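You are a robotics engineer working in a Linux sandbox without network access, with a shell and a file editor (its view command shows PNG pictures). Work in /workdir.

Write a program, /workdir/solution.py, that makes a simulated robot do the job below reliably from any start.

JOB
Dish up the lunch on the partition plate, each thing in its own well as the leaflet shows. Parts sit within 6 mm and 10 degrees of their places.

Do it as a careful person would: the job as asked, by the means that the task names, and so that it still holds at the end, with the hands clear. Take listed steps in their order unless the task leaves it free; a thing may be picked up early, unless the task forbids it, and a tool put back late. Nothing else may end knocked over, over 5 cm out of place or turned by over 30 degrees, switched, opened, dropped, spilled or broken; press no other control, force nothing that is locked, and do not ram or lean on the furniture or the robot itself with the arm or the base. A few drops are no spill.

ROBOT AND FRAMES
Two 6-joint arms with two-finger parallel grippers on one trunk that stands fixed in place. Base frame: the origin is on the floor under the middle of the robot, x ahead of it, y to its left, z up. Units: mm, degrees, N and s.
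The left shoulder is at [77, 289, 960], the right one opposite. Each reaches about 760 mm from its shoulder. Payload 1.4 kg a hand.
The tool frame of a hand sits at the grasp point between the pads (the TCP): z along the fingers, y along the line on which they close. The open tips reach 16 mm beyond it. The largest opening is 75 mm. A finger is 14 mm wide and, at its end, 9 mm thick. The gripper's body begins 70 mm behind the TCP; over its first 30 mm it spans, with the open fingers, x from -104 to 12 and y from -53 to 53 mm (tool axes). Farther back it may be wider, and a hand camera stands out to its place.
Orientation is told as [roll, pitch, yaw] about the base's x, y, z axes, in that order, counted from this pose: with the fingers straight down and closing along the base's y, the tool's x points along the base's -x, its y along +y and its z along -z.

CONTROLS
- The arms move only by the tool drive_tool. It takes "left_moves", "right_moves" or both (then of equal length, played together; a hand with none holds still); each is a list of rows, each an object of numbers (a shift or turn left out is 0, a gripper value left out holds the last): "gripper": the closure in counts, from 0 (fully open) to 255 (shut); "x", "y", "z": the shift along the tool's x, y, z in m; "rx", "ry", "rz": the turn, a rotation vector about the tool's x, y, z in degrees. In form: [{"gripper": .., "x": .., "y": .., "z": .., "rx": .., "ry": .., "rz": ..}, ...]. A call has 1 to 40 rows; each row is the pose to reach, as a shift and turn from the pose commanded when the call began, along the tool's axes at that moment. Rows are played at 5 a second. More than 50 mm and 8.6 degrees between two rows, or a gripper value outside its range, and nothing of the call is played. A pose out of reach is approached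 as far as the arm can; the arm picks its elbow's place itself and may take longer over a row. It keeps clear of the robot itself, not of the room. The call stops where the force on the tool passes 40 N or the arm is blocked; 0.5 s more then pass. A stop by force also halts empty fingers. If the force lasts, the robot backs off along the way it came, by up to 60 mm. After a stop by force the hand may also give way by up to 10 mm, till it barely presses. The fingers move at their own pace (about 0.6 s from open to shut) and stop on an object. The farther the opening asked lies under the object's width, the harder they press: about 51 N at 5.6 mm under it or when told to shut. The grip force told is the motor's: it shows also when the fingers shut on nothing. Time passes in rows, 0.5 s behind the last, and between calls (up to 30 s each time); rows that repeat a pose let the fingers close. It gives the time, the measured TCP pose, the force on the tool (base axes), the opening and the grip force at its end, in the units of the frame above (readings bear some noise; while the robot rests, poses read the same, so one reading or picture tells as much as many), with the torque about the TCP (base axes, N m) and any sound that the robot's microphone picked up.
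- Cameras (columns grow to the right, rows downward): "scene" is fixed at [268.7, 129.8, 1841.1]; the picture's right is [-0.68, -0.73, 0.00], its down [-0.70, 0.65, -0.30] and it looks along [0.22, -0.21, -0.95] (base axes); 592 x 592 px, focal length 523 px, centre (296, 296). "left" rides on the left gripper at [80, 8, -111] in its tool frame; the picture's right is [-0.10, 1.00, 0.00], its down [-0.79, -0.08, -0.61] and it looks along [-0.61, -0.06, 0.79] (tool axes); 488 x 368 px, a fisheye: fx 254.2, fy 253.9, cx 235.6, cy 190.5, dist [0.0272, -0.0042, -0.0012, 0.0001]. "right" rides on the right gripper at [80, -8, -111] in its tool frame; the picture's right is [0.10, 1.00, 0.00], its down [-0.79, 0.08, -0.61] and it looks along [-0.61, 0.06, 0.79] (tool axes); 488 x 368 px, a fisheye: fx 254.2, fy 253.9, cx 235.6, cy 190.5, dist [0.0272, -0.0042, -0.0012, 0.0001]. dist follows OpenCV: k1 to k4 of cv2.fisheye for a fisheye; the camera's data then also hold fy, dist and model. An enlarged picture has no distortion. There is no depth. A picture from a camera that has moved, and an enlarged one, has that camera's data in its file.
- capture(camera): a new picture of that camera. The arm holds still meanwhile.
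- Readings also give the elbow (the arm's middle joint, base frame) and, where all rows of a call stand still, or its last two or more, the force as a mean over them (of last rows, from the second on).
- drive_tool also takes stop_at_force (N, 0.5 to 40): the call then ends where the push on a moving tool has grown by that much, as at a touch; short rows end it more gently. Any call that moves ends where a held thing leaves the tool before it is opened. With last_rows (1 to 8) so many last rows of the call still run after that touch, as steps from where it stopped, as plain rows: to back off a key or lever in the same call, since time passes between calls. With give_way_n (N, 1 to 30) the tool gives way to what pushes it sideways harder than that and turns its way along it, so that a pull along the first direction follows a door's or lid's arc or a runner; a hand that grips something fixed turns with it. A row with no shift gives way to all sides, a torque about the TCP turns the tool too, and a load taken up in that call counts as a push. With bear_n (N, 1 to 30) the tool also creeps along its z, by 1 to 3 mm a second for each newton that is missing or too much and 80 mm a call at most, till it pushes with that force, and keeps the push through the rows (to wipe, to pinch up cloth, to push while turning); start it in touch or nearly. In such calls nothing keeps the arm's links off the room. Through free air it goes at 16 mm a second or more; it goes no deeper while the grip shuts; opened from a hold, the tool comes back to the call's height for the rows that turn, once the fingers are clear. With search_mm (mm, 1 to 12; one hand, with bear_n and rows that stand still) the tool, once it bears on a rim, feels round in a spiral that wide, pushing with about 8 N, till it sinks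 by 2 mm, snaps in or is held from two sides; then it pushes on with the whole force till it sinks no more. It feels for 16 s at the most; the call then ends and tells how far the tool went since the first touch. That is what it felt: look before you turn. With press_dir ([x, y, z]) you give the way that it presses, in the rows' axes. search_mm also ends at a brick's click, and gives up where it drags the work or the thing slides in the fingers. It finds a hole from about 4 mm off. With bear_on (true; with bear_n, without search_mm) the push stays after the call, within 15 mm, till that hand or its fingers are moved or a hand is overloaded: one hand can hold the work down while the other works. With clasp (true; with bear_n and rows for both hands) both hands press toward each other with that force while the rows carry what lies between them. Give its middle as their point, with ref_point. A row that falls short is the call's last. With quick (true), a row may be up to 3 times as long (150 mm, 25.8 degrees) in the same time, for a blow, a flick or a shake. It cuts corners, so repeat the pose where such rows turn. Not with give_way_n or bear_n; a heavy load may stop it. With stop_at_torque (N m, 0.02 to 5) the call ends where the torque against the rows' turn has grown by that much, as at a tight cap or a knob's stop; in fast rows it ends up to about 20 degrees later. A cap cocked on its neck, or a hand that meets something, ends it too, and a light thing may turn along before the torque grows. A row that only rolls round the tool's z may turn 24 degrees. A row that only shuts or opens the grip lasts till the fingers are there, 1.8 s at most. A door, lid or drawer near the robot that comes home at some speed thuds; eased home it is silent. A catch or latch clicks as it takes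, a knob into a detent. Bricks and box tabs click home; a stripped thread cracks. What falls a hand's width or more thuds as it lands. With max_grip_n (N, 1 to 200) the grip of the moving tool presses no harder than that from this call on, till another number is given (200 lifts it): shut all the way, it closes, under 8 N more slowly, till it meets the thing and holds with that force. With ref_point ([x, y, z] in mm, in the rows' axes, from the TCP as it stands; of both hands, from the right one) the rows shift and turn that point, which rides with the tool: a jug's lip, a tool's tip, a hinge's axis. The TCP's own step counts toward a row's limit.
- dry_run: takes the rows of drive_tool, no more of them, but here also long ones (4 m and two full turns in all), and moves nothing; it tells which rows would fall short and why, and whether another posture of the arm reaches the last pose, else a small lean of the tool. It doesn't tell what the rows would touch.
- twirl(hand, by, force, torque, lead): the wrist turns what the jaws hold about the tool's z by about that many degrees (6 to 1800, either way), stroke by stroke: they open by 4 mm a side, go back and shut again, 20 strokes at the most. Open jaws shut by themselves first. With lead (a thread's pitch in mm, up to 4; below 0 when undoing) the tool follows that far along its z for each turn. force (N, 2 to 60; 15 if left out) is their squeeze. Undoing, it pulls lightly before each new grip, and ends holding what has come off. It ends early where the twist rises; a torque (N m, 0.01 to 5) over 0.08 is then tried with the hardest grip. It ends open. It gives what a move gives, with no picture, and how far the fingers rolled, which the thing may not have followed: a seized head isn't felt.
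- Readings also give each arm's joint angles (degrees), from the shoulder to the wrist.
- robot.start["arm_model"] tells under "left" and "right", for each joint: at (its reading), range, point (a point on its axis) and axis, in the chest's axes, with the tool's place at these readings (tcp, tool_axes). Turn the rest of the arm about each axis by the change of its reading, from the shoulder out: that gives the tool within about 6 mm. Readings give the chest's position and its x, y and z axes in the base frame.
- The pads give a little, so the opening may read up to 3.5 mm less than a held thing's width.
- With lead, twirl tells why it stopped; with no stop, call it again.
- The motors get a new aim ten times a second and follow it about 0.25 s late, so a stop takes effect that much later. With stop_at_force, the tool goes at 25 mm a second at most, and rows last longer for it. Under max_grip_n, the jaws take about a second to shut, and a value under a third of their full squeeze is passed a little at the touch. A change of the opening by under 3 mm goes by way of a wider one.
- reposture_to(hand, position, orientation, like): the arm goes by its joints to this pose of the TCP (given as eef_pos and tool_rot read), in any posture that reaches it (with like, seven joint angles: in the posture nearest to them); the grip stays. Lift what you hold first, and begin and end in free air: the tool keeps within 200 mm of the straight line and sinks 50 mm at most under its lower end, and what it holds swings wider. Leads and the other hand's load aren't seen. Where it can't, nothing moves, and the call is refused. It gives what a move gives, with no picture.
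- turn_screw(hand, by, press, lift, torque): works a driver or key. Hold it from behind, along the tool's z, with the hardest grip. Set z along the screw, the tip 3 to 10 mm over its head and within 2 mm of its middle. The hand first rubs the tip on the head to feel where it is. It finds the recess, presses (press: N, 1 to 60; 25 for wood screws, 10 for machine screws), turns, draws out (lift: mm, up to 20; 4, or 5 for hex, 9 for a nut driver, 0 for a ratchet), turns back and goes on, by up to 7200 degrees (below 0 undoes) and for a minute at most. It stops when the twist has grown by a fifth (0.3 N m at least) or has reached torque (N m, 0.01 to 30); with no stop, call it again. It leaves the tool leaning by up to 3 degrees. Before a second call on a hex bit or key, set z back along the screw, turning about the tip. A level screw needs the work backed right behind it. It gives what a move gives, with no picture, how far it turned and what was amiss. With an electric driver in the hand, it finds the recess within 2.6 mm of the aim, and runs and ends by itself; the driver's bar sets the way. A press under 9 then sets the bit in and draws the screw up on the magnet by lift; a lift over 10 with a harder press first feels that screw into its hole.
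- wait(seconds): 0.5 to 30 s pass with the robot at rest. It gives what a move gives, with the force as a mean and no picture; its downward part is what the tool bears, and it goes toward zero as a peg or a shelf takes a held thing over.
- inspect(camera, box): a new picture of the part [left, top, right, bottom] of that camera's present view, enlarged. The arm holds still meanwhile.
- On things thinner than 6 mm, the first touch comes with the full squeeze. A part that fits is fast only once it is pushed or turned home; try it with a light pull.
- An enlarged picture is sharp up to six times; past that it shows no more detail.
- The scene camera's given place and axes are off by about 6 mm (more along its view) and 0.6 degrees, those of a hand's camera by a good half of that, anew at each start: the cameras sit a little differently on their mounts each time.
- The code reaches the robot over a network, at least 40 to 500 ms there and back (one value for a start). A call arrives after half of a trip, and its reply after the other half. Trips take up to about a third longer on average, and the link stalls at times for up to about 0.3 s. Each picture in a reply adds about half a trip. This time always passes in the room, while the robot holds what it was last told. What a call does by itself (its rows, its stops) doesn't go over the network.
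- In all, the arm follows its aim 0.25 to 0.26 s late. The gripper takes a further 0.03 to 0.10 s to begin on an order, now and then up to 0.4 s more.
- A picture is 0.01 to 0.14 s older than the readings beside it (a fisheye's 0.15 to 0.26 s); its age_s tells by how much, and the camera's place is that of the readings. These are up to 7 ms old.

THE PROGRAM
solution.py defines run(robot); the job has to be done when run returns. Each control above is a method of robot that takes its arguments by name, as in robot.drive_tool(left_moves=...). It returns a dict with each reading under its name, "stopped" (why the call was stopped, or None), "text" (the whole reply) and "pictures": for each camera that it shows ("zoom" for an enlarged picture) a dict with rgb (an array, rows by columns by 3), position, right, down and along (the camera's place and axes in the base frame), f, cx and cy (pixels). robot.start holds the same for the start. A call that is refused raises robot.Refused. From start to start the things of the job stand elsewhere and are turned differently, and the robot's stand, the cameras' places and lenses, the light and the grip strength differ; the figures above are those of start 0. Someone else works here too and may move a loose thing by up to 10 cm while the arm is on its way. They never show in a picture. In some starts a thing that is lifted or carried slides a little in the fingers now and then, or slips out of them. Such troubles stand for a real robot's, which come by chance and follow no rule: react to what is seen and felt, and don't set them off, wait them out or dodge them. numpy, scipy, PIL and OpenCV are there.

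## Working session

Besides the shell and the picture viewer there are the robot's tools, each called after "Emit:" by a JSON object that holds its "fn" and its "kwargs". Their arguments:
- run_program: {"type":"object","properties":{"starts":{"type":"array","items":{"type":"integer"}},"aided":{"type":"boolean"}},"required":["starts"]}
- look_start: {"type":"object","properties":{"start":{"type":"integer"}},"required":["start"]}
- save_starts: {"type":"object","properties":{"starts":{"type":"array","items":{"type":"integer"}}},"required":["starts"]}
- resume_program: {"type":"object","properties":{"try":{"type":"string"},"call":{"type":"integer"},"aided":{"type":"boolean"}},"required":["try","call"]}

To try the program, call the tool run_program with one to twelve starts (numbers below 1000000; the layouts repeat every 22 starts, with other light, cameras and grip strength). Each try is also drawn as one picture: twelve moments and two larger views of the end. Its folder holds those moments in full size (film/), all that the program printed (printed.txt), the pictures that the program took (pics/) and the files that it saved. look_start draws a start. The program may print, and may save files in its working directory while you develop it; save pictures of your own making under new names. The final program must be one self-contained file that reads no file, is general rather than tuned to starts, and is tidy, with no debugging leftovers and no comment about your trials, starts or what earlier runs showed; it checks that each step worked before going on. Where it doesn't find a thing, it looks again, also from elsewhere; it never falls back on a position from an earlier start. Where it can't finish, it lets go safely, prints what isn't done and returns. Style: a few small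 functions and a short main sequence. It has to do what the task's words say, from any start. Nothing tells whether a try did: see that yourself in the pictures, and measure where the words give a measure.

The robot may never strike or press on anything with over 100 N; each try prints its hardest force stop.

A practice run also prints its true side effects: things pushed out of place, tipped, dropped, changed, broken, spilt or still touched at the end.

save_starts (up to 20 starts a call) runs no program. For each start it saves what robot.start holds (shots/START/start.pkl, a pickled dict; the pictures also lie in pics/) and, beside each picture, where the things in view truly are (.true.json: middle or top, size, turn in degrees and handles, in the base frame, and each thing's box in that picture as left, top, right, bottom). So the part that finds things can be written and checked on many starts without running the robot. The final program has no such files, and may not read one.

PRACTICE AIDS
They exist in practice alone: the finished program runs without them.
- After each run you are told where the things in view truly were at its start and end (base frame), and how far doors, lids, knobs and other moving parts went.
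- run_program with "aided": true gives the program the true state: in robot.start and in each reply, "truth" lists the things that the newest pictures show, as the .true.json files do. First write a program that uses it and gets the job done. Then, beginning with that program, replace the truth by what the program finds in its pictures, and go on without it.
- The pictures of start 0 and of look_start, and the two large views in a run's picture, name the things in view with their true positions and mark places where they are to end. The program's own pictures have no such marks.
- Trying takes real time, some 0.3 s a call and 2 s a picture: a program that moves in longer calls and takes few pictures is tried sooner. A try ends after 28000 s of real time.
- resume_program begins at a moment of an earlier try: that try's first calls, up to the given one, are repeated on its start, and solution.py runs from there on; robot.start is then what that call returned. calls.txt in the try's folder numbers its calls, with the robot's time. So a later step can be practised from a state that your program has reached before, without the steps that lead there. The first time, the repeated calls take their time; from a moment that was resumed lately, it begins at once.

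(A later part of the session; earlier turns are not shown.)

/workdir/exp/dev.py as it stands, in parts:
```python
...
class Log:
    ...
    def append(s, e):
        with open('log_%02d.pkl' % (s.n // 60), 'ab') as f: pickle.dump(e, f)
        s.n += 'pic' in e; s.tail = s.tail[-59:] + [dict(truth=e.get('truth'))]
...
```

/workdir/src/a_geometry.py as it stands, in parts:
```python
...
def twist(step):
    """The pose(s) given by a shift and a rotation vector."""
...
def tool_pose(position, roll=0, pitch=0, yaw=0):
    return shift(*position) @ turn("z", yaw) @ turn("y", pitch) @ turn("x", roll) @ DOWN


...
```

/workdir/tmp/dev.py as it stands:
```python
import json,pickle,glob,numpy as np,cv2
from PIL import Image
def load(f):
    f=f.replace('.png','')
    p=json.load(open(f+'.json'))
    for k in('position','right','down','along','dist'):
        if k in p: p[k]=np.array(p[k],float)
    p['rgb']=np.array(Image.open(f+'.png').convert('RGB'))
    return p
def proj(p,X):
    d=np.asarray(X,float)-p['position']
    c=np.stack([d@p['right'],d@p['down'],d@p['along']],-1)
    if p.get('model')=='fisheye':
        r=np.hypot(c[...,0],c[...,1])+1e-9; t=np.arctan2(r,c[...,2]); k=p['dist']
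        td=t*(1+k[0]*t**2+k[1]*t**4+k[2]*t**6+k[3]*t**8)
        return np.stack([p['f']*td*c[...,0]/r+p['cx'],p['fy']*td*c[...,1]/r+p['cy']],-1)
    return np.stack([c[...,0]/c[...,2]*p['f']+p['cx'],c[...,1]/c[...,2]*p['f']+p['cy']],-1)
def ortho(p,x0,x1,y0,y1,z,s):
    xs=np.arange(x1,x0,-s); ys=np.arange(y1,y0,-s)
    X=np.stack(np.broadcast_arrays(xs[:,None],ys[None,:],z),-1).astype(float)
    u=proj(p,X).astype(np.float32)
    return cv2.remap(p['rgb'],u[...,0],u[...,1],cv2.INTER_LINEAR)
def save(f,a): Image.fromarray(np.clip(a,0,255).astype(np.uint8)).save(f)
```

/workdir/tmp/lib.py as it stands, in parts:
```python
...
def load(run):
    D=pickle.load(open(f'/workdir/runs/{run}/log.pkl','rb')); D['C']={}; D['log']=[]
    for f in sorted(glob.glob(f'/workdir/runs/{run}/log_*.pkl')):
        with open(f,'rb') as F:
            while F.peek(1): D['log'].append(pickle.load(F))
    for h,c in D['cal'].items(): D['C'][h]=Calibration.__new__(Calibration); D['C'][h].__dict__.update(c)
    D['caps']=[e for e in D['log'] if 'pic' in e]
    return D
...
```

View /workdir/tmp/o.png

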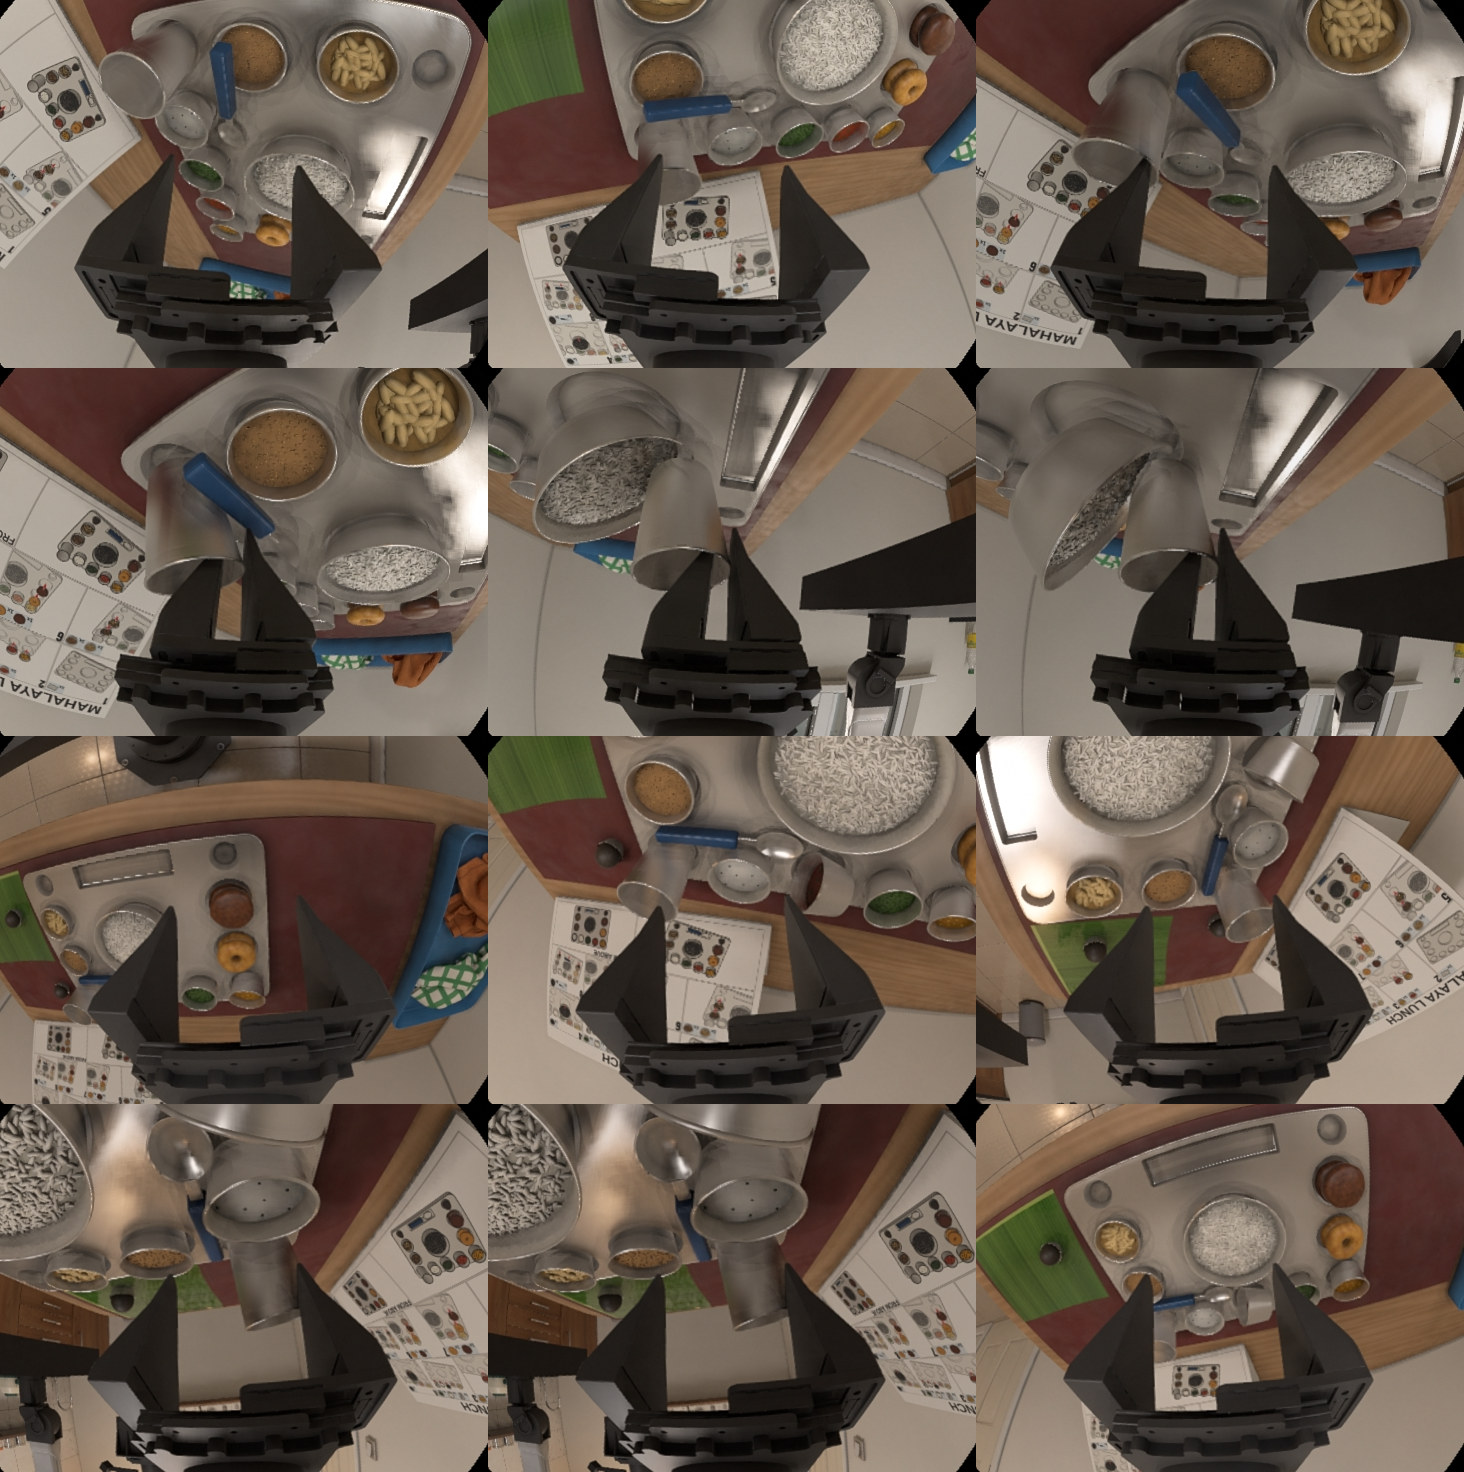

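```bash
cd /workdir; export OMP_NUM_THREADS=1; cat > tmp/t89.py <<'E'
exec(open('tmp/lib.py').read())
P,Q=[],[]
for run in sorted(glob.glob('runs/01[78]_*')):
    run=run[5:]; D=load(run); last={}; L=D['log']
    for i,e in enumerate(L):
        if 'pic' in e: continue
        h=[k for k in e['kw'] if 'moves' in k][0][:-6]; r=e['r']; T=tool_pose(r[h+'_eef_pos'],*r[h+'_tool_rot']); row=e['kw'][h+'_moves'][-1]
        nxt=L[i+1] if i+1<len(L) else {}
        if h in last and e['kw'].get('stop_at_force')==25 and 'max_grip_n' in nxt.get('kw',{}):
            want=last[h]@twist([row['x']*1e3,row['y']*1e3,row['z']*1e3,row['rx'],row['ry'],row['rz']]); d=(T-want)[:3,3]
            r2=nxt['r']; d2=np.array(r2[h+'_eef_pos'])-T[:3,3]
            (P if e['stage'].endswith('pick') else Q).append((run,e['call'],d,r[h+'_contact_force'][2],d2))
        last[h]=T
for n,X in ('pick',P),('put',Q):
    d=np.array([x[2] for x in X]); print(n,len(X),'z pct',np.percentile(d[:,2],[1,10,50,90,99]),'xy',np.percentile(norm(d[:,:2],axis=1),[50,90,99]),'Fz',np.percentile([x[3] for x in X],[1,50,90,99]))
    for x in X:
        if norm(x[2])>4.5 or x[3]>6 or norm(x[4])>6: print('   ',*x)
E
python3 tmp/t89.py; grep -h 'HOLD?' runs/01[578]*/printed.txt | grep -v 'HOLD? 0.00' | awk '{print $4"/"$5}' | tr '\n' ' '
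```

```text
pick 242 z pct [-1.62 -0.82 -0.07  0.81  8.65] xy [0.58 1.09 2.58] Fz [-0.86  0.4   1.2   4.46]
    017_start3 89 [ 9.63 -1.55  9.25] 4.4 [-11.1   2.2 -13. ]
    017_start5 406 [-0.17 -0.41  0.2 ] 0.7 [5.9 1.6 2.8]
    017_start5 434 [-0.56 -0.3  -0.35] 0.6 [5.4 2.3 1.9]
    017_start5 596 [-0.99 -0.23 -0.44] 0.5 [5.5 2.3 1.9]
    017_start5 1139 [-2.06  0.03 49.07] 0.6 [-0.3  0.4 -2. ]
    017_start5 1239 [ 1.9  -2.11 44.08] 0.2 [-0.8  0.1 -1.7]
    018_start18 763 [7.13 3.98 7.79] 16.9 [ 7.  -1.   0.8]
    018_start3 1216 [2.22 0.01 6.55] 35.4 [ 7.9 -5.9 -0.3]
put 160 z pct [-1.07 -0.48  0.37  1.74 15.88] xy [ 0.66  1.79 18.96] Fz [-1.32  0.6   4.81 18.72]
    017_start0 354 [ 0.66 -0.23  0.65] -0.6 [ 4.7 -3.3  4.2]
    017_start12 487 [ 0.7  -0.67 -0.5 ] -0.2 [-9.1 -0.8  1.8]
    017_start5 719 [ 8.03 -0.5   7.65] 14.2 [1.  0.4 2.9]
    018_start15 591 [-0.2  -0.71  1.97] 6.5 [-0.8  0.5 -0.9]
    018_start16 1047 [-0.81 -1.42  0.14] 2.7 [ 4.5 -2.7  4. ]
    018_start17 427 [0.17 0.54 1.41] 1.2 [ 4.7 -4.5  2.5]
    018_start19 142 [-3.63  0.96  8.13] 21.4 [ 16.   -9.7 -13.2]
    018_start3 290 [19.65 -1.38 19.45] 21.2 [-22.8   2.3 -23.2]
    018_start3 324 [16.39 -8.46 14.9 ] 17.0 [-25.8  10.3 -24.4]
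    018_start3 346 [16.52 -3.46 16.39] 14.3 [-26.    7.1 -25.8]
    018_start3 368 [15.24 -3.15 14.61] 14.0 [-24.1   6.  -24.1]
    018_start3 390 [17.6  -5.37 14.27] 15.8 [-28.6   7.9 -22.9]
    018_start3 414 [17.39 -5.94 13.91] 13.6 [-28.8   8.  -22.1]
    018_start3 435 [20.71 -5.68 15.53] 15.3 [-31.8  11.  -23.4]
    018_start3 458 [17.04 -6.22 14.56] 16.6 [-27.8   8.8 -23.4]
    018_start3 607 [ 2.35 -2.54  3.17] 3.8 [-1.4  0.9 -1.6]
0.53/1.9 0.54/11.0 0.47/2.6 0.20/11.6 0.09/9.2 0.15/9.2 0.39/54.1 0.41/55.3 0.12/55.2 0.42/54.9 0.38/55.8 0.29/55.8 0.47/56.6 0.13/14.3 0.08/8.8 
```

```bash
cd /workdir; ls; wc -l src/*.py; cat build.sh; cp -r src tmp/src_v4
```

```text
brief.sh
build.sh
exp
pics
runs
shots
show.sh
solution.py
src
start0
tmp
  152 src/a_geometry.py
  242 src/b_view.py
  127 src/c_plate.py
  275 src/d_things.py
  173 src/e_plan.py
  138 src/f_arm.py
  253 src/g_table.py
  189 src/h_job.py
 1549 total
#!/bin/sh
# ./build.sh        -> final solution.py ;  ./build.sh dev [extra.py] -> with logging
cd /workdir; cat src/*.py > solution.py
if [ "$1" = dev ]; then cat exp/dev.py $2 >> solution.py; fi
python3 -c "import ast;ast.parse(open('solution.py').read())" && wc -l solution.py
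```

```bash
cd /workdir; cat src/h_job.py
```

```text
# ---------------------------------------------------------------- picking and placing

def backed(tool, distance):
    """The tool moved up by that much, in the plane between its fingers."""
    way = UP - tool[2, 1] * tool[:3, 1]
    return shift(*way * distance / way[2]) @ tool


def clear_of(thing, tool):
    """The tool moved up till its fingertips are over the thing."""
    return backed(tool, thing.kind.heights(thing.pose).max() - tool[2, 3] + 32)


def squared(hold):
    """The hold on the spoon once the closing fingers have turned it square to them."""
    return HANDLE @ turn("z", 90 - (bearing(hold[:3, 1]) + 90) % 180) @ inv(HANDLE) @ hold


def check_hold(arm, view):
    """See how the held thing sits between the fingers, and tell how clearly. The rice bowl may go on sagging."""
    thing, kind = arm.thing, arm.thing.kind
    if abs(arm.opening - kind.width) > 0.2 * kind.width + 3:
        raise Mishap("the fingers do not hold it")
    hold, sway = (arm.hold, 4) if kind is RICE else (arm.first_hold, 1.5)
    guess = view.tool @ inv(hold)
    found = fit_widely([view.without([thing.under])], guess, kind.curves, [3, 3, 3, sway, sway, 3], PLAIN, 8)
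    if found.score > SURE and gap(found.pose, guess)[0] < 14:
        thing.pose = found.pose if kind is RICE else with_likely_depth(view, kind, found.pose, guess)
        arm.hold = inv(thing.pose) @ view.tool
    return found.score


def with_likely_depth(view, kind, pose, guess):
    """One view tells little of the distance, so move the pose along the line of sight toward the guess."""
    ray = kind.middle(pose) - view.camera[:3, 3]
    ray, weights = ray / norm(ray), np.array([1.5, 1.5, 3]) ** -2
    return shift(*ray * (ray * weights @ (kind.middle(guess) - kind.middle(pose))) / (ray * weights @ ray + 1 / 9)) @ pose


def aim(table, arm, thing, tool):
    """Come over the thing and correct the grip by a last look. Found twice at one place, it need not show from here."""
    kind = thing.kind
    view = table.view_from(arm, clear_of(thing, tool)).without([thing.under])
    spin = 2.5 if kind is SPOON or is_lying(kind, thing.pose) else 0.01
    found = fit_widely([view], thing.pose, kind.curves, [4, 4, 1.2, 0.3, 0.3, spin], PLAIN, 4)
    if found.score > 0.45 and gap(found.pose, thing.pose)[0] < 12:
        tool, thing.pose = found.pose @ inv(thing.pose) @ tool, found.pose
    elif thing.doubted is None or norm(thing.doubted - thing.middle()) > 8:
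        thing.doubted = thing.middle()
        raise Mishap("it is not where it was")
    return tool


def pick(table, arm, thing, tool):
    kind, tool = thing.kind, aim(table, arm, thing, tool)
    arm.set_fingers(kind.opening)
    arm.settle(backed(clear_of(thing, tool), -6))
    arm.reach(backed(tool, 5), stop_at_force=25)
    arm.lower(tool)
    arm.set_fingers(0, kind.squeeze)
    before, hold = thing.pose, inv(thing.pose) @ arm.tool()
    arm.hold = arm.first_hold = squared(hold) if kind is SPOON else hold
    arm.thing, arm.origin, thing.seat = thing, arm.tool(), None
    arm.reach(backed(arm.tool(), 45 if kind is RICE else 25))
    if kind is not RICE and arm.opening < kind.width / 3:
        arm.thing, thing.pose = None, before
        table.duds.append(thing.middle())
        raise Mishap("the fingers shut on nothing")
    view = arm.view()
    held = check_hold(arm, view)
    if kind is RICE and fit([view], before, kind.curves, [3, 3, 1, 1, 1, 1]).score > max(SURE, held):
        raise Mishap("it has stayed behind")


def put(table, arm, place):
    """Set the held thing down at that place of the plate's frame."""
    thing = arm.thing
    for _ in range(4):
        (tool,), (cost,) = grip_costs(table, arm, thing, table.plate @ place, arm.hold[None])
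        if cost > TOO_COSTLY:
            raise Mishap("its place is out of reach with this grip")
        target = inv(table.plate) @ tool @ inv(arm.hold)
        table.travel(arm, shift(z=50) @ tool)
        for rise in 16, 4:
            view = arm.view()
            check_hold(arm, view)
            if not table.refit_plate([view]) and rise == 16:
                raise Mishap("the plate is not where it was")
            goal = table.plate @ target @ arm.hold
            if (gap(goal, tool) > (12, 10)).any():
                break
            arm.reach(shift(z=rise) @ goal, stop_at_force=25)
        else:
            thing.seat = place
            arm.lower(goal)
            let_go(arm)
            thing.pose = table.plate @ place
            return
    raise Mishap("it does not keep still in the fingers")


def let_go(arm):
    thing, arm.thing = arm.thing, None
    arm.set_fingers(22 if thing.kind is SPOON else thing.kind.opening)  # its slot is narrow
    arm.reach(clear_of(thing, arm.tool()))


def put_back(table, arm):
    """Set the held thing down where it came from, or where it touches on the way down."""
    table.travel(arm, backed(arm.origin, 30))
    with suppress(Mishap):
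        arm.reach(arm.origin, stop_at_force=15)
    if arm.thing:
        let_go(arm)


def recover(table):
    """After a mishap: back off upward, empty the hand, and make sure of the plate."""
    arm = table.working
    for _ in range(3):
        with suppress(Mishap):
            if arm.tool()[2, 3] < 880:
                arm.reach(backed(arm.tool(), 30))
            if arm.thing:
                put_back(table, arm)
            return table.move_plate(level(table.find_plate(arm)[1]))
    if arm.thing:
        let_go(arm)


def serve(table, thing, early=False, make_room=True):
    """Bring one thing to its well, till it is seen to sit there. Ahead of its turn, only bring it onto the plate."""
    table.duds.clear()
    if thing.under and not early:
        thing.well[:2, 3] = (thing.under.well + inv(table.plate) @ thing.under.pose)[:2, 3] / 2
    lifted = False
    for _ in range(10):
        try:
            if not table.locate(thing) or early and table.on_plate(thing.pose):
                break
            if table.in_place(thing):
                thing.placed, thing.seat = True, thing.well
                return
            leg = plan(table, thing, early)
            if make_room and (neighbour := in_the_way(table, thing, leg)):
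                make_room = False
                serve(table, neighbour, early=True, make_room=False)
            elif leg:
                arm, tool, place = leg
                pick(table, arm, thing, tool)
                lifted = True
                put(table, arm, place)
            elif thing.score > PLAIN:
                return print(f"{thing.kind.name}: no grip has room and is in reach")
            else:
                table.duds.append(thing.middle())
        except Mishap as mishap:
            print(f"{thing.kind.name}: {mishap}")
            recover(table)
    if lifted and thing.score < FAINT:
        raise Mishap(f"the {thing.kind.name} has fallen, and may lie anywhere in the way")


def serve_all(table):
    """A tumbler on its side is fetched first, while the empty plate leaves room for the hand."""
    for thing in table.things:
        if thing.pose is not None and is_lying(thing.kind, thing.pose):
            serve(table, thing, early=True)
    for thing in table.things:
        if not thing.placed and (not thing.under or thing.under.placed):
            serve(table, thing)


def run(robot):
    table = Table(robot)
    try:
        table.survey()
        serve_all(table)
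        table.inspect()
        serve_all(table)
        for arm in table.arms:
            table.park(arm)
    except Mishap as mishap:
        print(f"Stopped: {mishap}")
    for thing in table.things:
        if not thing.placed:
            print(f"Not done: the {thing.kind.name} is not seen in its well.")
```

```bash
cd /workdir; cat src/f_arm.py
```

```text
# ---------------------------------------------------------------- moving

def glide(hand, start, goal, pace):
    """Poses from start to goal, round the shoulder, easing in and out, at most `pace` mm apart."""
    ends = []
    for pose in start, goal:
        out = pose[:3, 3] - SHOULDERS[hand]
        roll, pitch, yaw = Rotation.from_matrix((pose @ DOWN)[:3, :3]).as_euler("xyz", degrees=True)
        ends.append(np.array([norm(out[:2]), bearing(out), out[2], roll, pitch, wrap(yaw - bearing(out))]))
    way = ends[1] - ends[0]
    length = norm([way[0], np.radians(way[1]) * max(ends[0][0], ends[1][0]), way[2]])
    angle = norm(way[3:5]) + abs(way[1] + way[5])
    shares = np.linspace(0, 1, int(1.5 * max(length, 5 * angle) / pace) + 2)[1:]
    radius, azimuth, z, roll, pitch, yaw = (ends[0] + np.outer(shares ** 2 * (3 - 2 * shares), way)).T
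    return (shift(*SHOULDERS[hand]) @ turn("z", azimuth) @ twist(np.outer(radius, np.eye(6)[0]) + np.outer(z, np.eye(6)[2]))
            @ turn("z", yaw) @ turn("y", pitch) @ turn("x", roll) @ DOWN)


def in_rows(poses):
    """The poses after the first, with more put in wherever a step is too long for one row."""
    steps = [untwist(inv(pose) @ after) for pose, after in zip(poses, poses[1:])]
    return [pose @ twist(step * share) for pose, step in zip(poses, steps)
            for share in np.linspace(0, 1, int(max(norm(step[:3]) / 40, norm(step[3:]) / 8)) + 2)[1:]]


class Arm:
    """One arm with its hand and camera. Its methods take and give true poses, not those that the motors read."""

    def __init__(self, robot, hand):
        self.robot, self.hand, self.side = robot, hand, np.sign(SHOULDERS[hand][1])
        self.note(robot.start)
        self.aim, self.white, self.sightings = self.read, np.zeros(3, np.float32), []
        self.thing = self.hold = None  # what it holds, and the tool's pose in the frame of that
        self.first_hold = self.origin = None  # that hold, and the tool's pose, when the fingers closed
        self.calibration = Calibration(hand, inv(self.read) @ told_camera(robot.start["pictures"][hand]))

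    def note(self, reply):
        self.read = tool_pose(reply[self.hand + "_eef_pos"], *reply[self.hand + "_tool_rot"])
        self.opening = reply[self.hand + "_grip_width"]

    def tool(self):
        return self.calibration.tool(self.read)

    def strain(self, tools):
        return np.maximum(Posture(self.hand, tools).strain(), Posture(self.hand, self.calibration.reading(tools)).strain())

    def drive(self, aims, opening=None, **options):
        """Play poses, as the motors are to read them, as far as they are in reach."""
        aims = in_rows([self.aim, *aims])
        for first in range(0, len(aims), 40):
            part = aims[first:first + 40]
            rows = [dict(zip(("x", "y", "z", "rx", "ry", "rz"), (untwist(inv(self.aim) @ aim) / np.repeat([1000, 1], 3)).tolist()))
                    for aim in part]
            if opening is not None:
                rows[0]["gripper"] = round(255 * (1 - opening / OPEN))
            self.play(rows, part[-1], options)
            if self.aim is not part[-1]:
                break

    def play(self, rows, aim, options):
        try:
            reply = self.robot.drive_tool(**{self.hand + "_moves": rows}, **options)
        except self.robot.Refused as refusal:
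            raise Mishap(str(refusal)) from refusal
        self.note(reply)
        fell_short = "out of reach" in reply["text"] and gap(self.read, aim).max() > 5
        self.aim = self.read if reply["stopped"] or fell_short else aim
        if self.thing:
            self.thing.pose = self.tool() @ inv(self.hold)
        if reply["stopped"]:
            if self.thing and "left the tool" in reply["stopped"]:
                self.lose_thing()
            raise Mishap(reply["stopped"])

    def lose_thing(self):
        """It has slipped out, so it will lie somewhere under the hand."""
        thing, self.thing = self.thing, None
        thing.pose = shift(z=PLATE_TOP - 5 - thing.kind.heights(thing.pose).min()) @ thing.pose

    def set_fingers(self, opening, squeeze=200):
        self.drive([self.aim] * 2, opening, max_grip_n=squeeze)

    def within_reach(self, tools, limit=1.0):
        """The poses, each drawn in toward the shoulder as far as it takes."""
        inward, pulls = -Posture(self.hand, tools).out, np.arange(0, 100, 2.0)
        drawn = twist(np.multiply.outer(pulls, np.c_[inward, 0 * inward])) @ tools
        return drawn[(np.maximum(self.strain(drawn), limit) + pulls[:, None] / 1000).argmin(0), np.arange(len(tools))]

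    def path(self, *corners):
        pace = 32 if self.thing is None else 20
        return self.within_reach(np.concatenate([glide(self.hand, *ends, pace) for ends in zip(corners, corners[1:])]))

    def travel(self, goal, boxes, opening=None):
        """Up, across as low as leaves room, and down."""
        start, points = self.calibration.tool(self.aim), hand_points(max(self.opening, opening or 0))[0]
        if self.thing:
            points = np.vstack([points, carry(inv(self.hold), self.thing.kind.body())])
        routes = []
        for height in np.arange(min(start[2, 3], goal[2, 3], 960), 961, 12):
            ends = [shift(z=max(height - pose[2, 3], 0)) @ pose for pose in (start, goal)]
            swept = carry(self.path(*ends), points)
            routes.append((min(box.distance(swept).min() for box in boxes), ends))
            if routes[-1][0] > 18:
                break
        ends = max(routes, key=lambda route: route[0])[1]
        self.drive(self.calibration.reading(self.path(start, *ends, goal, goal, goal)), opening)

    def reach(self, goal, **options):
        """A short, direct move. The aim leads by as much as the soft joints now trail it."""
        if norm((goal - self.tool())[:2, 3]) > 80:
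            raise Mishap("the hand has not got there")
        aim = self.calibration.reading(self.within_reach(goal[None], 1.2)[0]) @ inv(self.read) @ self.aim
        self.drive(glide(self.hand, self.aim, aim, 10), **options)

    def lower(self, goal):
        """Gently to a pose where it may touch."""
        thing = self.thing
        try:
            self.reach(goal, stop_at_force=25)
        except Mishap:
            if self.thing is not thing or gap(self.tool(), goal)[0] > 5:
                raise

    def settle(self, goal):
        for _ in range(3):
            if gap(self.tool(), goal)[0] > 0.8:
                self.reach(goal)

    def view(self):
        """A picture, taken with the arm at rest."""
        for _ in range(3):
            picture = self.robot.capture(camera=self.hand)["pictures"][self.hand]
            before, self.read = self.read, told_camera(picture) @ inv(self.calibration.told_mount)
            if gap(before, self.read)[0] < 1.2:
                break
        return View(picture, self)
```

```bash
cd /workdir; cat src/g_table.py
```

```text
# ---------------------------------------------------------------- keeping track of the table

FAINT, SURE, PLAIN = 0.25, 0.55, 0.75  # scores of a thing that is seen


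class Table:
    """What is known of the plate, the things and the furniture, and the arms that work among them."""

    def __init__(self, robot):
        self.arms, self.things = [Arm(robot, hand) for hand in SHOULDERS], lunch()
        self.plate = self.mat = None
        self.working = self.arms[0]
        self.furniture = [slab(835)]
        self.duds = []  # the places where a thing was seen but could not be taken

    def others(self, but):
        """The things, save these, that are known to lie somewhere."""
        but = [*but, *(arm.thing for arm in self.arms)]
        return [thing for thing in self.things if thing.pose is not None and thing not in but]

    def thing_boxes(self, but=None):
        return [thing_box(thing.kind, thing.pose) for thing in self.others([but])]

    def boxes_to_come(self, before):
        """The things still to be served ahead of that one, in their wells."""
        ahead = self.things[:self.things.index(before)]
        return [thing_box(thing.kind, self.plate @ thing.well) for thing in ahead if not thing.placed]

    def plate_box(self):
        return Box(self.plate @ shift(z=-106.5), PLATE_HALF - 18, 18, 100)

    def boxes(self, but=None):
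        return self.thing_boxes(but) + self.furniture + ROBOT + ([] if self.plate is None else [self.plate_box()])

    def on_plate(self, pose):
        return self.plate_box().distance(np.array([[*pose[:2, 3], TABLE_TOP]]))[0] < 0

    def floor(self, kind, pose):
        """How low the fingertips may go beside a thing at that pose."""
        return self.plate[2, 3] + 1.5 if self.on_plate(pose) else min(MAT_TOP + 1.5, kind.middle(pose)[2] - 4)

    def in_place(self, thing):
        off = inv(self.plate @ thing.well) @ thing.pose
        aside, raised = norm(thing.kind.middle(off)[:2]), thing.kind.middle(off)[2] - thing.kind.height / 2
        turned = bearing(off[:3, 0]) if thing.kind is SPOON else 0
        return norm([aside / (4 if thing.under else 5.5), raised / 9, slant(off) / 13, turned / 9]) < 1

    # -- moving about

    def park(self, arm):
        pose = tool_pose((250, arm.side * 390, 960))
        if gap(arm.tool(), pose)[0] > 60:
            arm.travel(pose, self.boxes())

    def travel(self, arm, goal, opening=None):
        for other in self.arms:
            if other is not arm:
                self.park(other)
        self.working = arm
        arm.travel(goal, self.boxes(), opening)

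    def view_from(self, arm, pose):
        self.travel(arm, pose, OPEN)
        return arm.view()

    def look_at(self, point, spins=(-40, 40)):
        """Views of a point from several sides, by the arm at work unless the other sees much better."""
        point = np.minimum(point, [np.inf, np.inf, 795])
        options = {arm: [viewpoint(arm, point, spin, self.boxes()) for spin in spins] for arm in self.arms}
        arm = min(options, key=lambda arm: np.mean([cost for _, cost in options[arm]]) - 0.8 * (arm is self.working))
        return [self.view_from(arm, pose) for pose, cost in options[arm] if cost < TOO_COSTLY]

    def sweep(self, offset=0):
        """Views of all the table. Each offset gives other viewpoints."""
        x, y = min(self.plate[0, 3], 460), self.plate[1, 3]
        rows = [(x - 125, 930, 5), (x - 10, 930, 0), (x + 100, 930, -15), (x + 190, 900, -38)]
        spots = [(*row, 370) for row in rows] + [(*row, 150) for row in rows[::-1]]
        return [self.view_from(arm, tool_pose((ahead, y + arm.side * (aside + offset), z), 0, pitch, arm.side * offset))
                for arm in self.arms[::-1] for ahead, z, pitch, aside in spots]

    # -- the plate

    def move_plate(self, pose):
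        for thing in self.things:
            if thing.placed:
                thing.pose = pose @ inv(self.plate) @ thing.pose
        self.plate = pose

    def refit_plate(self, views):
        """Correct the plate's pose by these views. Tells whether they let it be where it was."""
        found = fit([view.without(self.things) for view in views], self.plate, PLATE_CURVES, [10, 10, 5, 0.3, 0.3, 2])
        if found.score > 0.45 and found.count > 60:
            self.move_plate(found.pose)
        return found.score > 0.3 or found.count < 100

    def find_plate(self, arm):
        """Look from one place after another till the plate is in sight. Gives the view and the plate's pose in it."""
        for x, y in (380, 60), (420, 160), (330, 120), (440, 0), (400, 260):
            view = self.view_from(arm, tool_pose((x, arm.side * y, 930), 0, -10, -arm.side * 10))
            found = self.plate is not None and fit_plate(view.without(self.things), self.plate) or search_plate(view)
            if found:
                return view, found.pose
        raise Mishap("the plate is not in sight")

    def calibrate(self, arm):
        """See the plate from many postures, to learn how the arm and its camera truly stand."""
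        view, pose = self.find_plate(arm)
        arm.sightings.append(sight(view, pose))
        plate, views = calibrate([arm], level(pose)), [view]
        ahead = shift(*plate[:3, 3]) @ turn("z", bearing(plate[:3, 3] - SHOULDERS[arm.hand]))
        for x, y, z, tilt, yaw in ((-40, 0, 110, 0, 70), (-60, 60, 100, 15, 35), (-30, 0, 110, 0, 0), (-40, 0, 110, 0, -70),
                                   (-60, -60, 100, 15, -35), (20, 0, 90, 40, 0), (-100, 0, 130, 25, 0)):
            view = self.view_from(arm, ahead @ tool_pose((x, y, z), 0, -tilt, yaw))
            if found := fit_plate(view, plate):
                views.append(view)
                arm.sightings.append(sight(view, found.pose))
                plate = calibrate([arm], plate)
        for view in views:
            view.place()
        arm.white[:] = steel_colour(views, plate)
        self.plate = plate

    # -- the things

    def survey(self):
        """Calibrate the arms, and find the plate, the furniture and all the things."""
        for arm in self.arms:
            self.calibrate(arm)
        self.plate = calibrate(self.arms, self.plate)
        views = self.sweep()
        for view in views:
            if found := fit_plate(view, self.plate, 1):
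                view.arm.sightings.append(sight(view, found.pose))
        self.plate = calibrate(self.arms, self.plate)
        for view in views:
            view.place()
        scan = Scan(views, Grid((150, -650), (930, 760)))
        self.mat = find_mat(scan)
        self.furniture = [slab(TABLE_TOP), find_leaflet(scan, self.mat), *find_basin(scan)]
        self.search(views, self.things, FAINT)
        for thing in self.things:
            if thing.score < PLAIN:
                self.locate(thing, views)

    def examine(self, views, kind, guess):
        """The fit of a thing near a guessed pose, scored by its edges, its colour, and whether it can lie there."""
        views = best_views(views, kind, guess)
        if not views:
            return Fit(guess, 0.0, 0)
        found = fit_resting(views, kind, guess)
        middle, lowest = kind.middle(found.pose), kind.heights(found.pose).min()
        sunk = (self.plate[2, 3] - 13 - lowest) / 6 if self.on_plate(found.pose) else (TABLE_TOP - 6 - lowest) / 10
        sunk = max(sunk, 0, *(-box.distance(middle[None])[0] / 8 for box in self.furniture),
                   *((kind.radius / 2 - box.distance(middle[None])[0]) / 8 for box in ROBOT))
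        duds = sum(norm(dud - middle) < 20 for dud in self.duds)
        found.score *= colour_match(views, kind, found.pose) * np.exp(-sunk ** 2) * 0.7 ** duds
        return found

    def finds(self, views, wanted, around=None):
        """Pairs of fit and kind, the best first, for these things anywhere on the table or round a point."""
        low, high = self.mat.pose[:2, 3] - self.mat.half - 70, self.mat.pose[:2, 3] + self.mat.half + (200, 70)
        if around is not None:
            low, high = np.maximum(low, around[:2] - 230), np.minimum(high, around[:2] + 230)
        scan = Scan(views, Grid(low, np.maximum(high, low + 60)))
        points = np.insert(scan.grid.xy, 2, PLATE_TOP + 1, axis=-1)
        room = np.all([box.distance(points) > 10 for box in self.furniture + ROBOT], axis=0)
        plate = self.plate_box().distance(points - 25 * UP) < 0
        finds = [(self.examine(views, kind, guess), kind) for kind in dict.fromkeys(thing.kind for thing in wanted)
                 for guess in scan.guesses(kind, {MAT_TOP - 3: room & ~plate, PLATE_TOP - 5: plate})]
        return sorted(finds, key=lambda find: -find[0].score)

    def is_free(self, kind, pose, but):
        return not any(overlap(kind, pose, other) for other in self.others(but))

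    def search(self, views, wanted, least, around=None):
        """Set the poses of those of the things that are found with that score. Gives the rest."""
        wanted = list(wanted)
        for found, kind in self.finds(views, wanted, around) if wanted else ():
            thing = next((thing for thing in wanted if thing.kind is kind), None)
            if thing and found.score > least and self.is_free(kind, found.pose, wanted):
                thing.pose, thing.score = found.pose, found.score
                wanted.remove(thing)
        return wanted

    def reexamine(self, views, thing):
        """The fit of a thing where it was last seen. Most likely it still sits as it was set down, or has rolled a little."""
        kind, views = thing.kind, best_views(views, thing.kind, thing.pose)
        fits = [self.examine(views, kind, thing.pose)]
        seated = thing.seat is not None and norm(kind.middle(self.plate @ thing.seat) - thing.middle()) < 25
        if views and seated and (fits[0].score < SURE or abs(slant(fits[0].pose) - slant(thing.seat)) < 40):
            tries, bonus = (16, 1.5) if is_lying(kind, thing.seat) else (1, 1.2)
            for one in filter(None, (thing, thing.under)):
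                fits.append(fit_widely([view.without([one.under]) for view in views], self.plate @ one.seat, kind.curves,
                                       [6, 6, 0.15, 0.01, 0.01, 8], PLAIN, tries))
                fits[-1].score *= bonus * colour_match(views, kind, fits[-1].pose)
        return max(fits, key=lambda found: found.score)

    def update(self, views, thing):
        """Find the thing and its neighbours anew in these views."""
        around, unsure, thing.score = thing.middle(), [], 0.0
        if views and self.on_plate(thing.pose):
            self.refit_plate(views)
        near = [other for other in self.others([thing]) if not other.placed and norm(other.middle() - around) < 170]
        for other in thing, *near:
            found = self.reexamine(views, other)
            if found.score > (FAINT if other is thing else SURE) and self.is_free(other.kind, found.pose, [other]):
                other.pose, other.score = found.pose, found.score
            if thing.score < SURE if other is thing else found.count > 40 and found.score < FAINT:
                unsure.append(other)
        self.search(views, unsure, SURE, around)

    def confirm(self, thing, pose):
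        """Look closely for the thing at that pose, and follow it if it is near there. Gives the clearest fit."""
        fits, thing.pose = [Fit(None, 0.0, 0)], pose
        for spins in (-40, 40), (70, 0, -70), (-40, 40):
            before = thing.middle()
            self.update(self.look_at(before, spins), thing)
            if norm((thing.middle() - before)[:2]) < 25:
                fits.append(Fit(thing.pose, thing.score, 0))
                if thing.score > SURE or len(fits) > 2:
                    break
        return max(fits, key=lambda found: found.score)

    def locate(self, thing, views=None):
        """Find the thing where it was last seen, or else anywhere on the table. Tells whether it was found.

        The longer the search has brought nothing clearer, the fainter a fit will do.
        """
        best = Fit(None, 0.0, 0) if thing.pose is None else self.confirm(thing, thing.pose)
        for offset, enough in (0, SURE), (30, 0.4), (-30, 0.33):
            if best.score > enough:
                break
            views = views if views and not offset else self.sweep(offset)
            for found in [found for found, kind in self.finds(views, [thing])
                          if found.score > 0.15 and self.is_free(kind, found.pose, [thing])][:3]:
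                if best.score < SURE:
                    best = max(best, self.confirm(thing, found.pose), key=lambda found: found.score)
        thing.pose, thing.score = best.pose, best.score
        return thing.pose is not None

    def inspect(self):
        """Look over the whole plate, and unmark the things that no longer seem to be in their wells."""
        corners = carry(self.plate, np.array([[60, 90, 15], [-70, 90, 15], [-70, -90, 15], [60, -90, 15]]))
        views = [view for corner in corners for view in self.look_at(corner, (0,))]
        hidden = [thing.under for thing in self.things if thing.placed]
        for thing in self.things:
            if thing.placed and thing not in hidden:
                best = best_views(views, thing.kind, thing.pose, 1) or views
                self.refit_plate(best)
                found = self.reexamine(best, thing)
                thing.placed = found.score > SURE and self.in_place(replace(thing, pose=found.pose))
```

```bash
cd /workdir; cat src/e_plan.py
```

```text
# ---------------------------------------------------------------- obstacles

@dataclass
class Box:
    """An obstacle that stands on the origin of its pose: a box with rounded upright edges."""
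    pose: np.ndarray
    half: tuple  # of the rectangle between the middles of its round corners
    radius: float
    height: float

    def distance(self, points):
        x, y, z = np.moveaxis(carry(inv(self.pose), points), -1, 0)
        side = np.hypot(np.maximum(abs(x) - self.half[0], 0), np.maximum(abs(y) - self.half[1], 0)) - self.radius
        return np.maximum(side, abs(z - self.height / 2) - self.height / 2)


def thing_box(kind, pose):
    return Box(pose, (0, kind.length), kind.radius, kind.height)


def slab(top):
    return Box(np.eye(4), (2000, 2000), 100, top)


ROBOT = [Box(np.eye(4), (148, 600), 20, 852)] + [Box(shift(*at[:2]), (0, 0), 50, 1030) for at in SHOULDERS.values()]
MAROON, LEAF, BASIN_BLUE, PAPER = (-0.85, 0.34, -0.01), (-0.57, -0.28, 0.48), (-0.6, -0.37, -0.26), (0.15, 0, 0)


def patch_points(grid, mask):
    """The points of a mask's large patches."""
    labels, _ = ndimage.label(ndimage.binary_opening(mask))
    return grid.xy[(labels > 0) & (np.bincount(labels.ravel())[labels] > 300)]


def find_mat(scan):
    points = patch_points(scan.grid, scan.shade(MAT_TOP, MAROON) + scan.shade(MAT_TOP, LEAF) > 0.3)
    if not len(points):
        raise Mishap("the mat is not in sight")
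    frame = turn("z", (cv2.minAreaRect(points.astype(np.float32))[2] + 45) % 90 - 45)
    low, high = np.percentile(points @ frame[:2, :2], [0.1, 99.9], axis=0)
    return Box(frame @ shift(*(low + high) / 2), (high - low) / 2, 0, MAT_TOP)


def find_basin(scan):
    """The blue basin on the left, and the laundry in it."""
    points = patch_points(scan.grid, scan.shade(MAT_TOP + 38, BASIN_BLUE) > 0.2)
    if not len(points):
        return []
    rows = np.unique(points[:, 0])
    middle = shift((rows[0] + rows[-1]) / 2, np.median([points[points[:, 0] == x, 1].min() for x in rows]) + 130)
    return [Box(middle, (200, 110), 20, 794), Box(middle, (160, 70), 20, 850)]


def find_leaflet(scan, mat):
    """The leaflet, by the straight edge of its foot beyond the mat."""
    paper = scan.shade(TABLE_TOP, PAPER)
    places = block(mat.half[0] + np.arange(-10, 120, 3), np.arange(-450, 0, 12), [TABLE_TOP], [0], [0], np.arange(-14, 15, 2))
    feet, strip = mat.pose @ twist(places), block([0], np.arange(-205, 206, 10), [0])
    rise = sum(np.sign(x) * paper[scan.grid.index(carry(feet, strip + [x, 0, 0]))].sum(-1) for x in (-9, -3, 3, 9))
    return Box(feet[rise.argmax()] @ turn("y", 15) @ shift(60, 0, -30), (40, 200), 20, 360)


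# ---------------------------------------------------------------- choosing how to grip and where to look from

REGRIP, TOO_COSTLY = 6.0, 80.0  # the cost of one more pick and place, and of what is not to be tried


def fingertips(opening):
    return block((-7, 7), np.outer((1, -1), (opening / 2, opening / 2 + 9)).ravel(), (16,))


def hand_points(opening):
    """Points all over a hand, and how much more room than the fingers each is to have."""
    fingers = [fingertips(opening) - [0, 0, z] for z in (0, 14)]
    for corners in finger(opening, 1), finger(opening, -1):
        fingers += [corners, (corners[4:] + corners[:-4]) / 2]
    body = [block(np.linspace(-104, 12, 5), np.linspace(-53, 53, 5), (-70,)), block((-104, -45, 12), (-53, 53), (-100, -170)),
            carry(shift(88, 0, -123) @ turn("y", -38), block((-12, 12), (-22, 0, 22), (-13, 13))),
            block((35, 55), (-22, 22), (-108,))]
    fingers, body = np.vstack(fingers), np.vstack(body)
    return np.vstack([fingers, body]), np.repeat([0, 9], [len(fingers), len(body)])


def effort(arm, tools, opening, boxes):
    """What speaks against each of these poses of the tool: strain, leaning, and want of room."""
    strain = np.maximum(*(arm.strain(shift(z=rise) @ tools) for rise in (0, 40)))
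    in_reach = strain <= 1.15
    cost = 3 * strain ** 2 + 100 * np.maximum(strain - 1, 0) + 1000 * ~in_reach + 0.8 * (1 + tools[..., 2, 2])
    points, room = hand_points(opening)
    points = carry(tools[in_reach], points)
    for box in boxes:
        near = box.distance(tools[in_reach][:, :3, 3]) < 190
        crowding = np.zeros(len(near))
        crowding[near] = 4 * np.exp(np.minimum((room - box.distance(points[near])).max(-1) / 3.5, 5))
        cost[in_reach] += crowding
    return cost


def variants(kind, picking):
    """The turns of the tool round a thing that leave it the same hold, and what each costs."""
    if kind is not SPOON:
        return turn("z", np.arange(0, 360, 10)), np.zeros(36)
    yaws, rolls = block(range(-45, 46, 15), range(-10, 11, 5)).T if picking else np.zeros((2, 1))
    return HANDLE @ turn("z", yaws) @ turn("y", rolls) @ inv(HANDLE), (yaws / 30) ** 2


def grip_costs(table, arm, thing, pose, holds):
    """For each hold on the thing at that pose: the best pose of the tool, and its cost."""
    kind, floor, picking = thing.kind, table.floor(thing.kind, pose), pose is thing.pose
    boxes = table.boxes(but=thing) + [slab(floor - 8)] + ([] if picking else table.boxes_to_come(before=thing))
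    turns, cost = variants(kind, picking)
    tools = pose @ turns[:, None] @ holds
    lift = np.maximum(floor - carry(tools, fingertips(kind.opening))[..., 2].min(-1), 0)
    tools[..., 2, 3] += lift
    cost = cost[:, None] + effort(arm, tools, kind.opening, boxes) + 8 * tools[..., 2, 1] ** 2 + (lift - lift.min()) ** 2 / 4
    return tools[cost.argmin(0), np.arange(len(holds))], cost.min(0)


def rests(table, thing):
    """Where, in the plate's frame, a thing can be put down for a new grip."""
    kind = thing.kind
    places = [shift(x, side * y) for x, y in ((-72, 74), (42, 72), (-100, 95)) for side in (1, -1)]
    places += [shift(*WELLS["rice"][:2], -WELL_DEPTH)] * (kind is TUMBLER)
    if is_lying(kind, thing.pose):
        places = [places[-1] @ turn("z", yaw) @ LYING for yaw in range(0, 360, 15)]
    elif kind is SPOON:
        places = [shift(*SLOT) @ turn("z", yaw) for yaw in range(0, 360, 30)]
    elif kind is RICE:
        places = []
    boxes = table.thing_boxes(but=thing) + table.boxes_to_come(before=thing)
    return [place for place in places if all(box.distance(carry(table.plate @ place, kind.body())).min() > 5 for box in boxes)]


def plan(table, thing, early):
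    """The first leg of the cheapest way to the thing's well: the arm, its grip, and where the thing is to go.

    If it is too early for the well, that leg ends at a rest. Gives None if there is no way.
    """
    for places in [thing.well], [thing.well, *rests(table, thing)]:
        options = [[grip_costs(table, arm, thing, pose, thing.kind.grips) for arm in table.arms]
                   for pose in [thing.pose, *table.plate @ np.array(places)]]
        costs = np.array([[cost for _, cost in option] for option in options])
        legs = costs[:, None] + costs + REGRIP
        steps, onward = legs.min((2, 3)), np.where(np.arange(len(costs)) == 1, 0, np.inf)
        for _ in range(2):
            onward[2:] = (steps + onward).min(1)[2:]
        onward[1] += 1000 * early
        total, stop = (steps[0] + onward).min(), (steps[0] + onward).argmin()
        if total < 2 * REGRIP:
            break
    hand, hold = np.unravel_index(legs[0, stop].argmin(), legs.shape[2:])
    return (table.arms[hand], options[0][hand][0][hold], places[stop - 1]) if total < TOO_COSTLY else None


def in_the_way(table, thing, leg):
    """The neighbour off the plate that the fingers would touch on that leg, or that leaves no leg at all. Or None."""
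    points, room = ((carry(leg[1], hand_points(thing.kind.opening)[0]), 1) if leg else
                    (carry(thing.pose, thing.kind.body()), 30))
    gaps = {other: thing_box(other.kind, other.pose).distance(points).min()
            for other in table.others([thing]) if not table.on_plate(other.pose)}
    return min((other for other in gaps if gaps[other] < room), key=gaps.get, default=None)


def viewpoint(arm, point, spin, boxes):
    """The pose of the tool, spun so about its own axis, whose camera best shows that point, and its cost."""
    lens = arm.calibration.mount[:3, 3] + np.outer((200, 225, 255, 300, 360), turn("y", -18)[:3, 2])
    leans = turn("z", bearing(point - SHOULDERS[arm.hand])) @ turn("y", -np.arange(0, 51, 5))
    tools = np.concatenate([shift(*point) @ leans @ DOWN @ turn("z", spin) @ shift(*-seen) for seen in lens])
    cameras = (tools @ arm.calibration.mount)[:, :3, 3]
    costs = effort(arm, tools, OPEN, boxes + [slab(825)]) - 3 * sharpness(cameras - point)
    return tools[costs.argmin()], costs.min()
```

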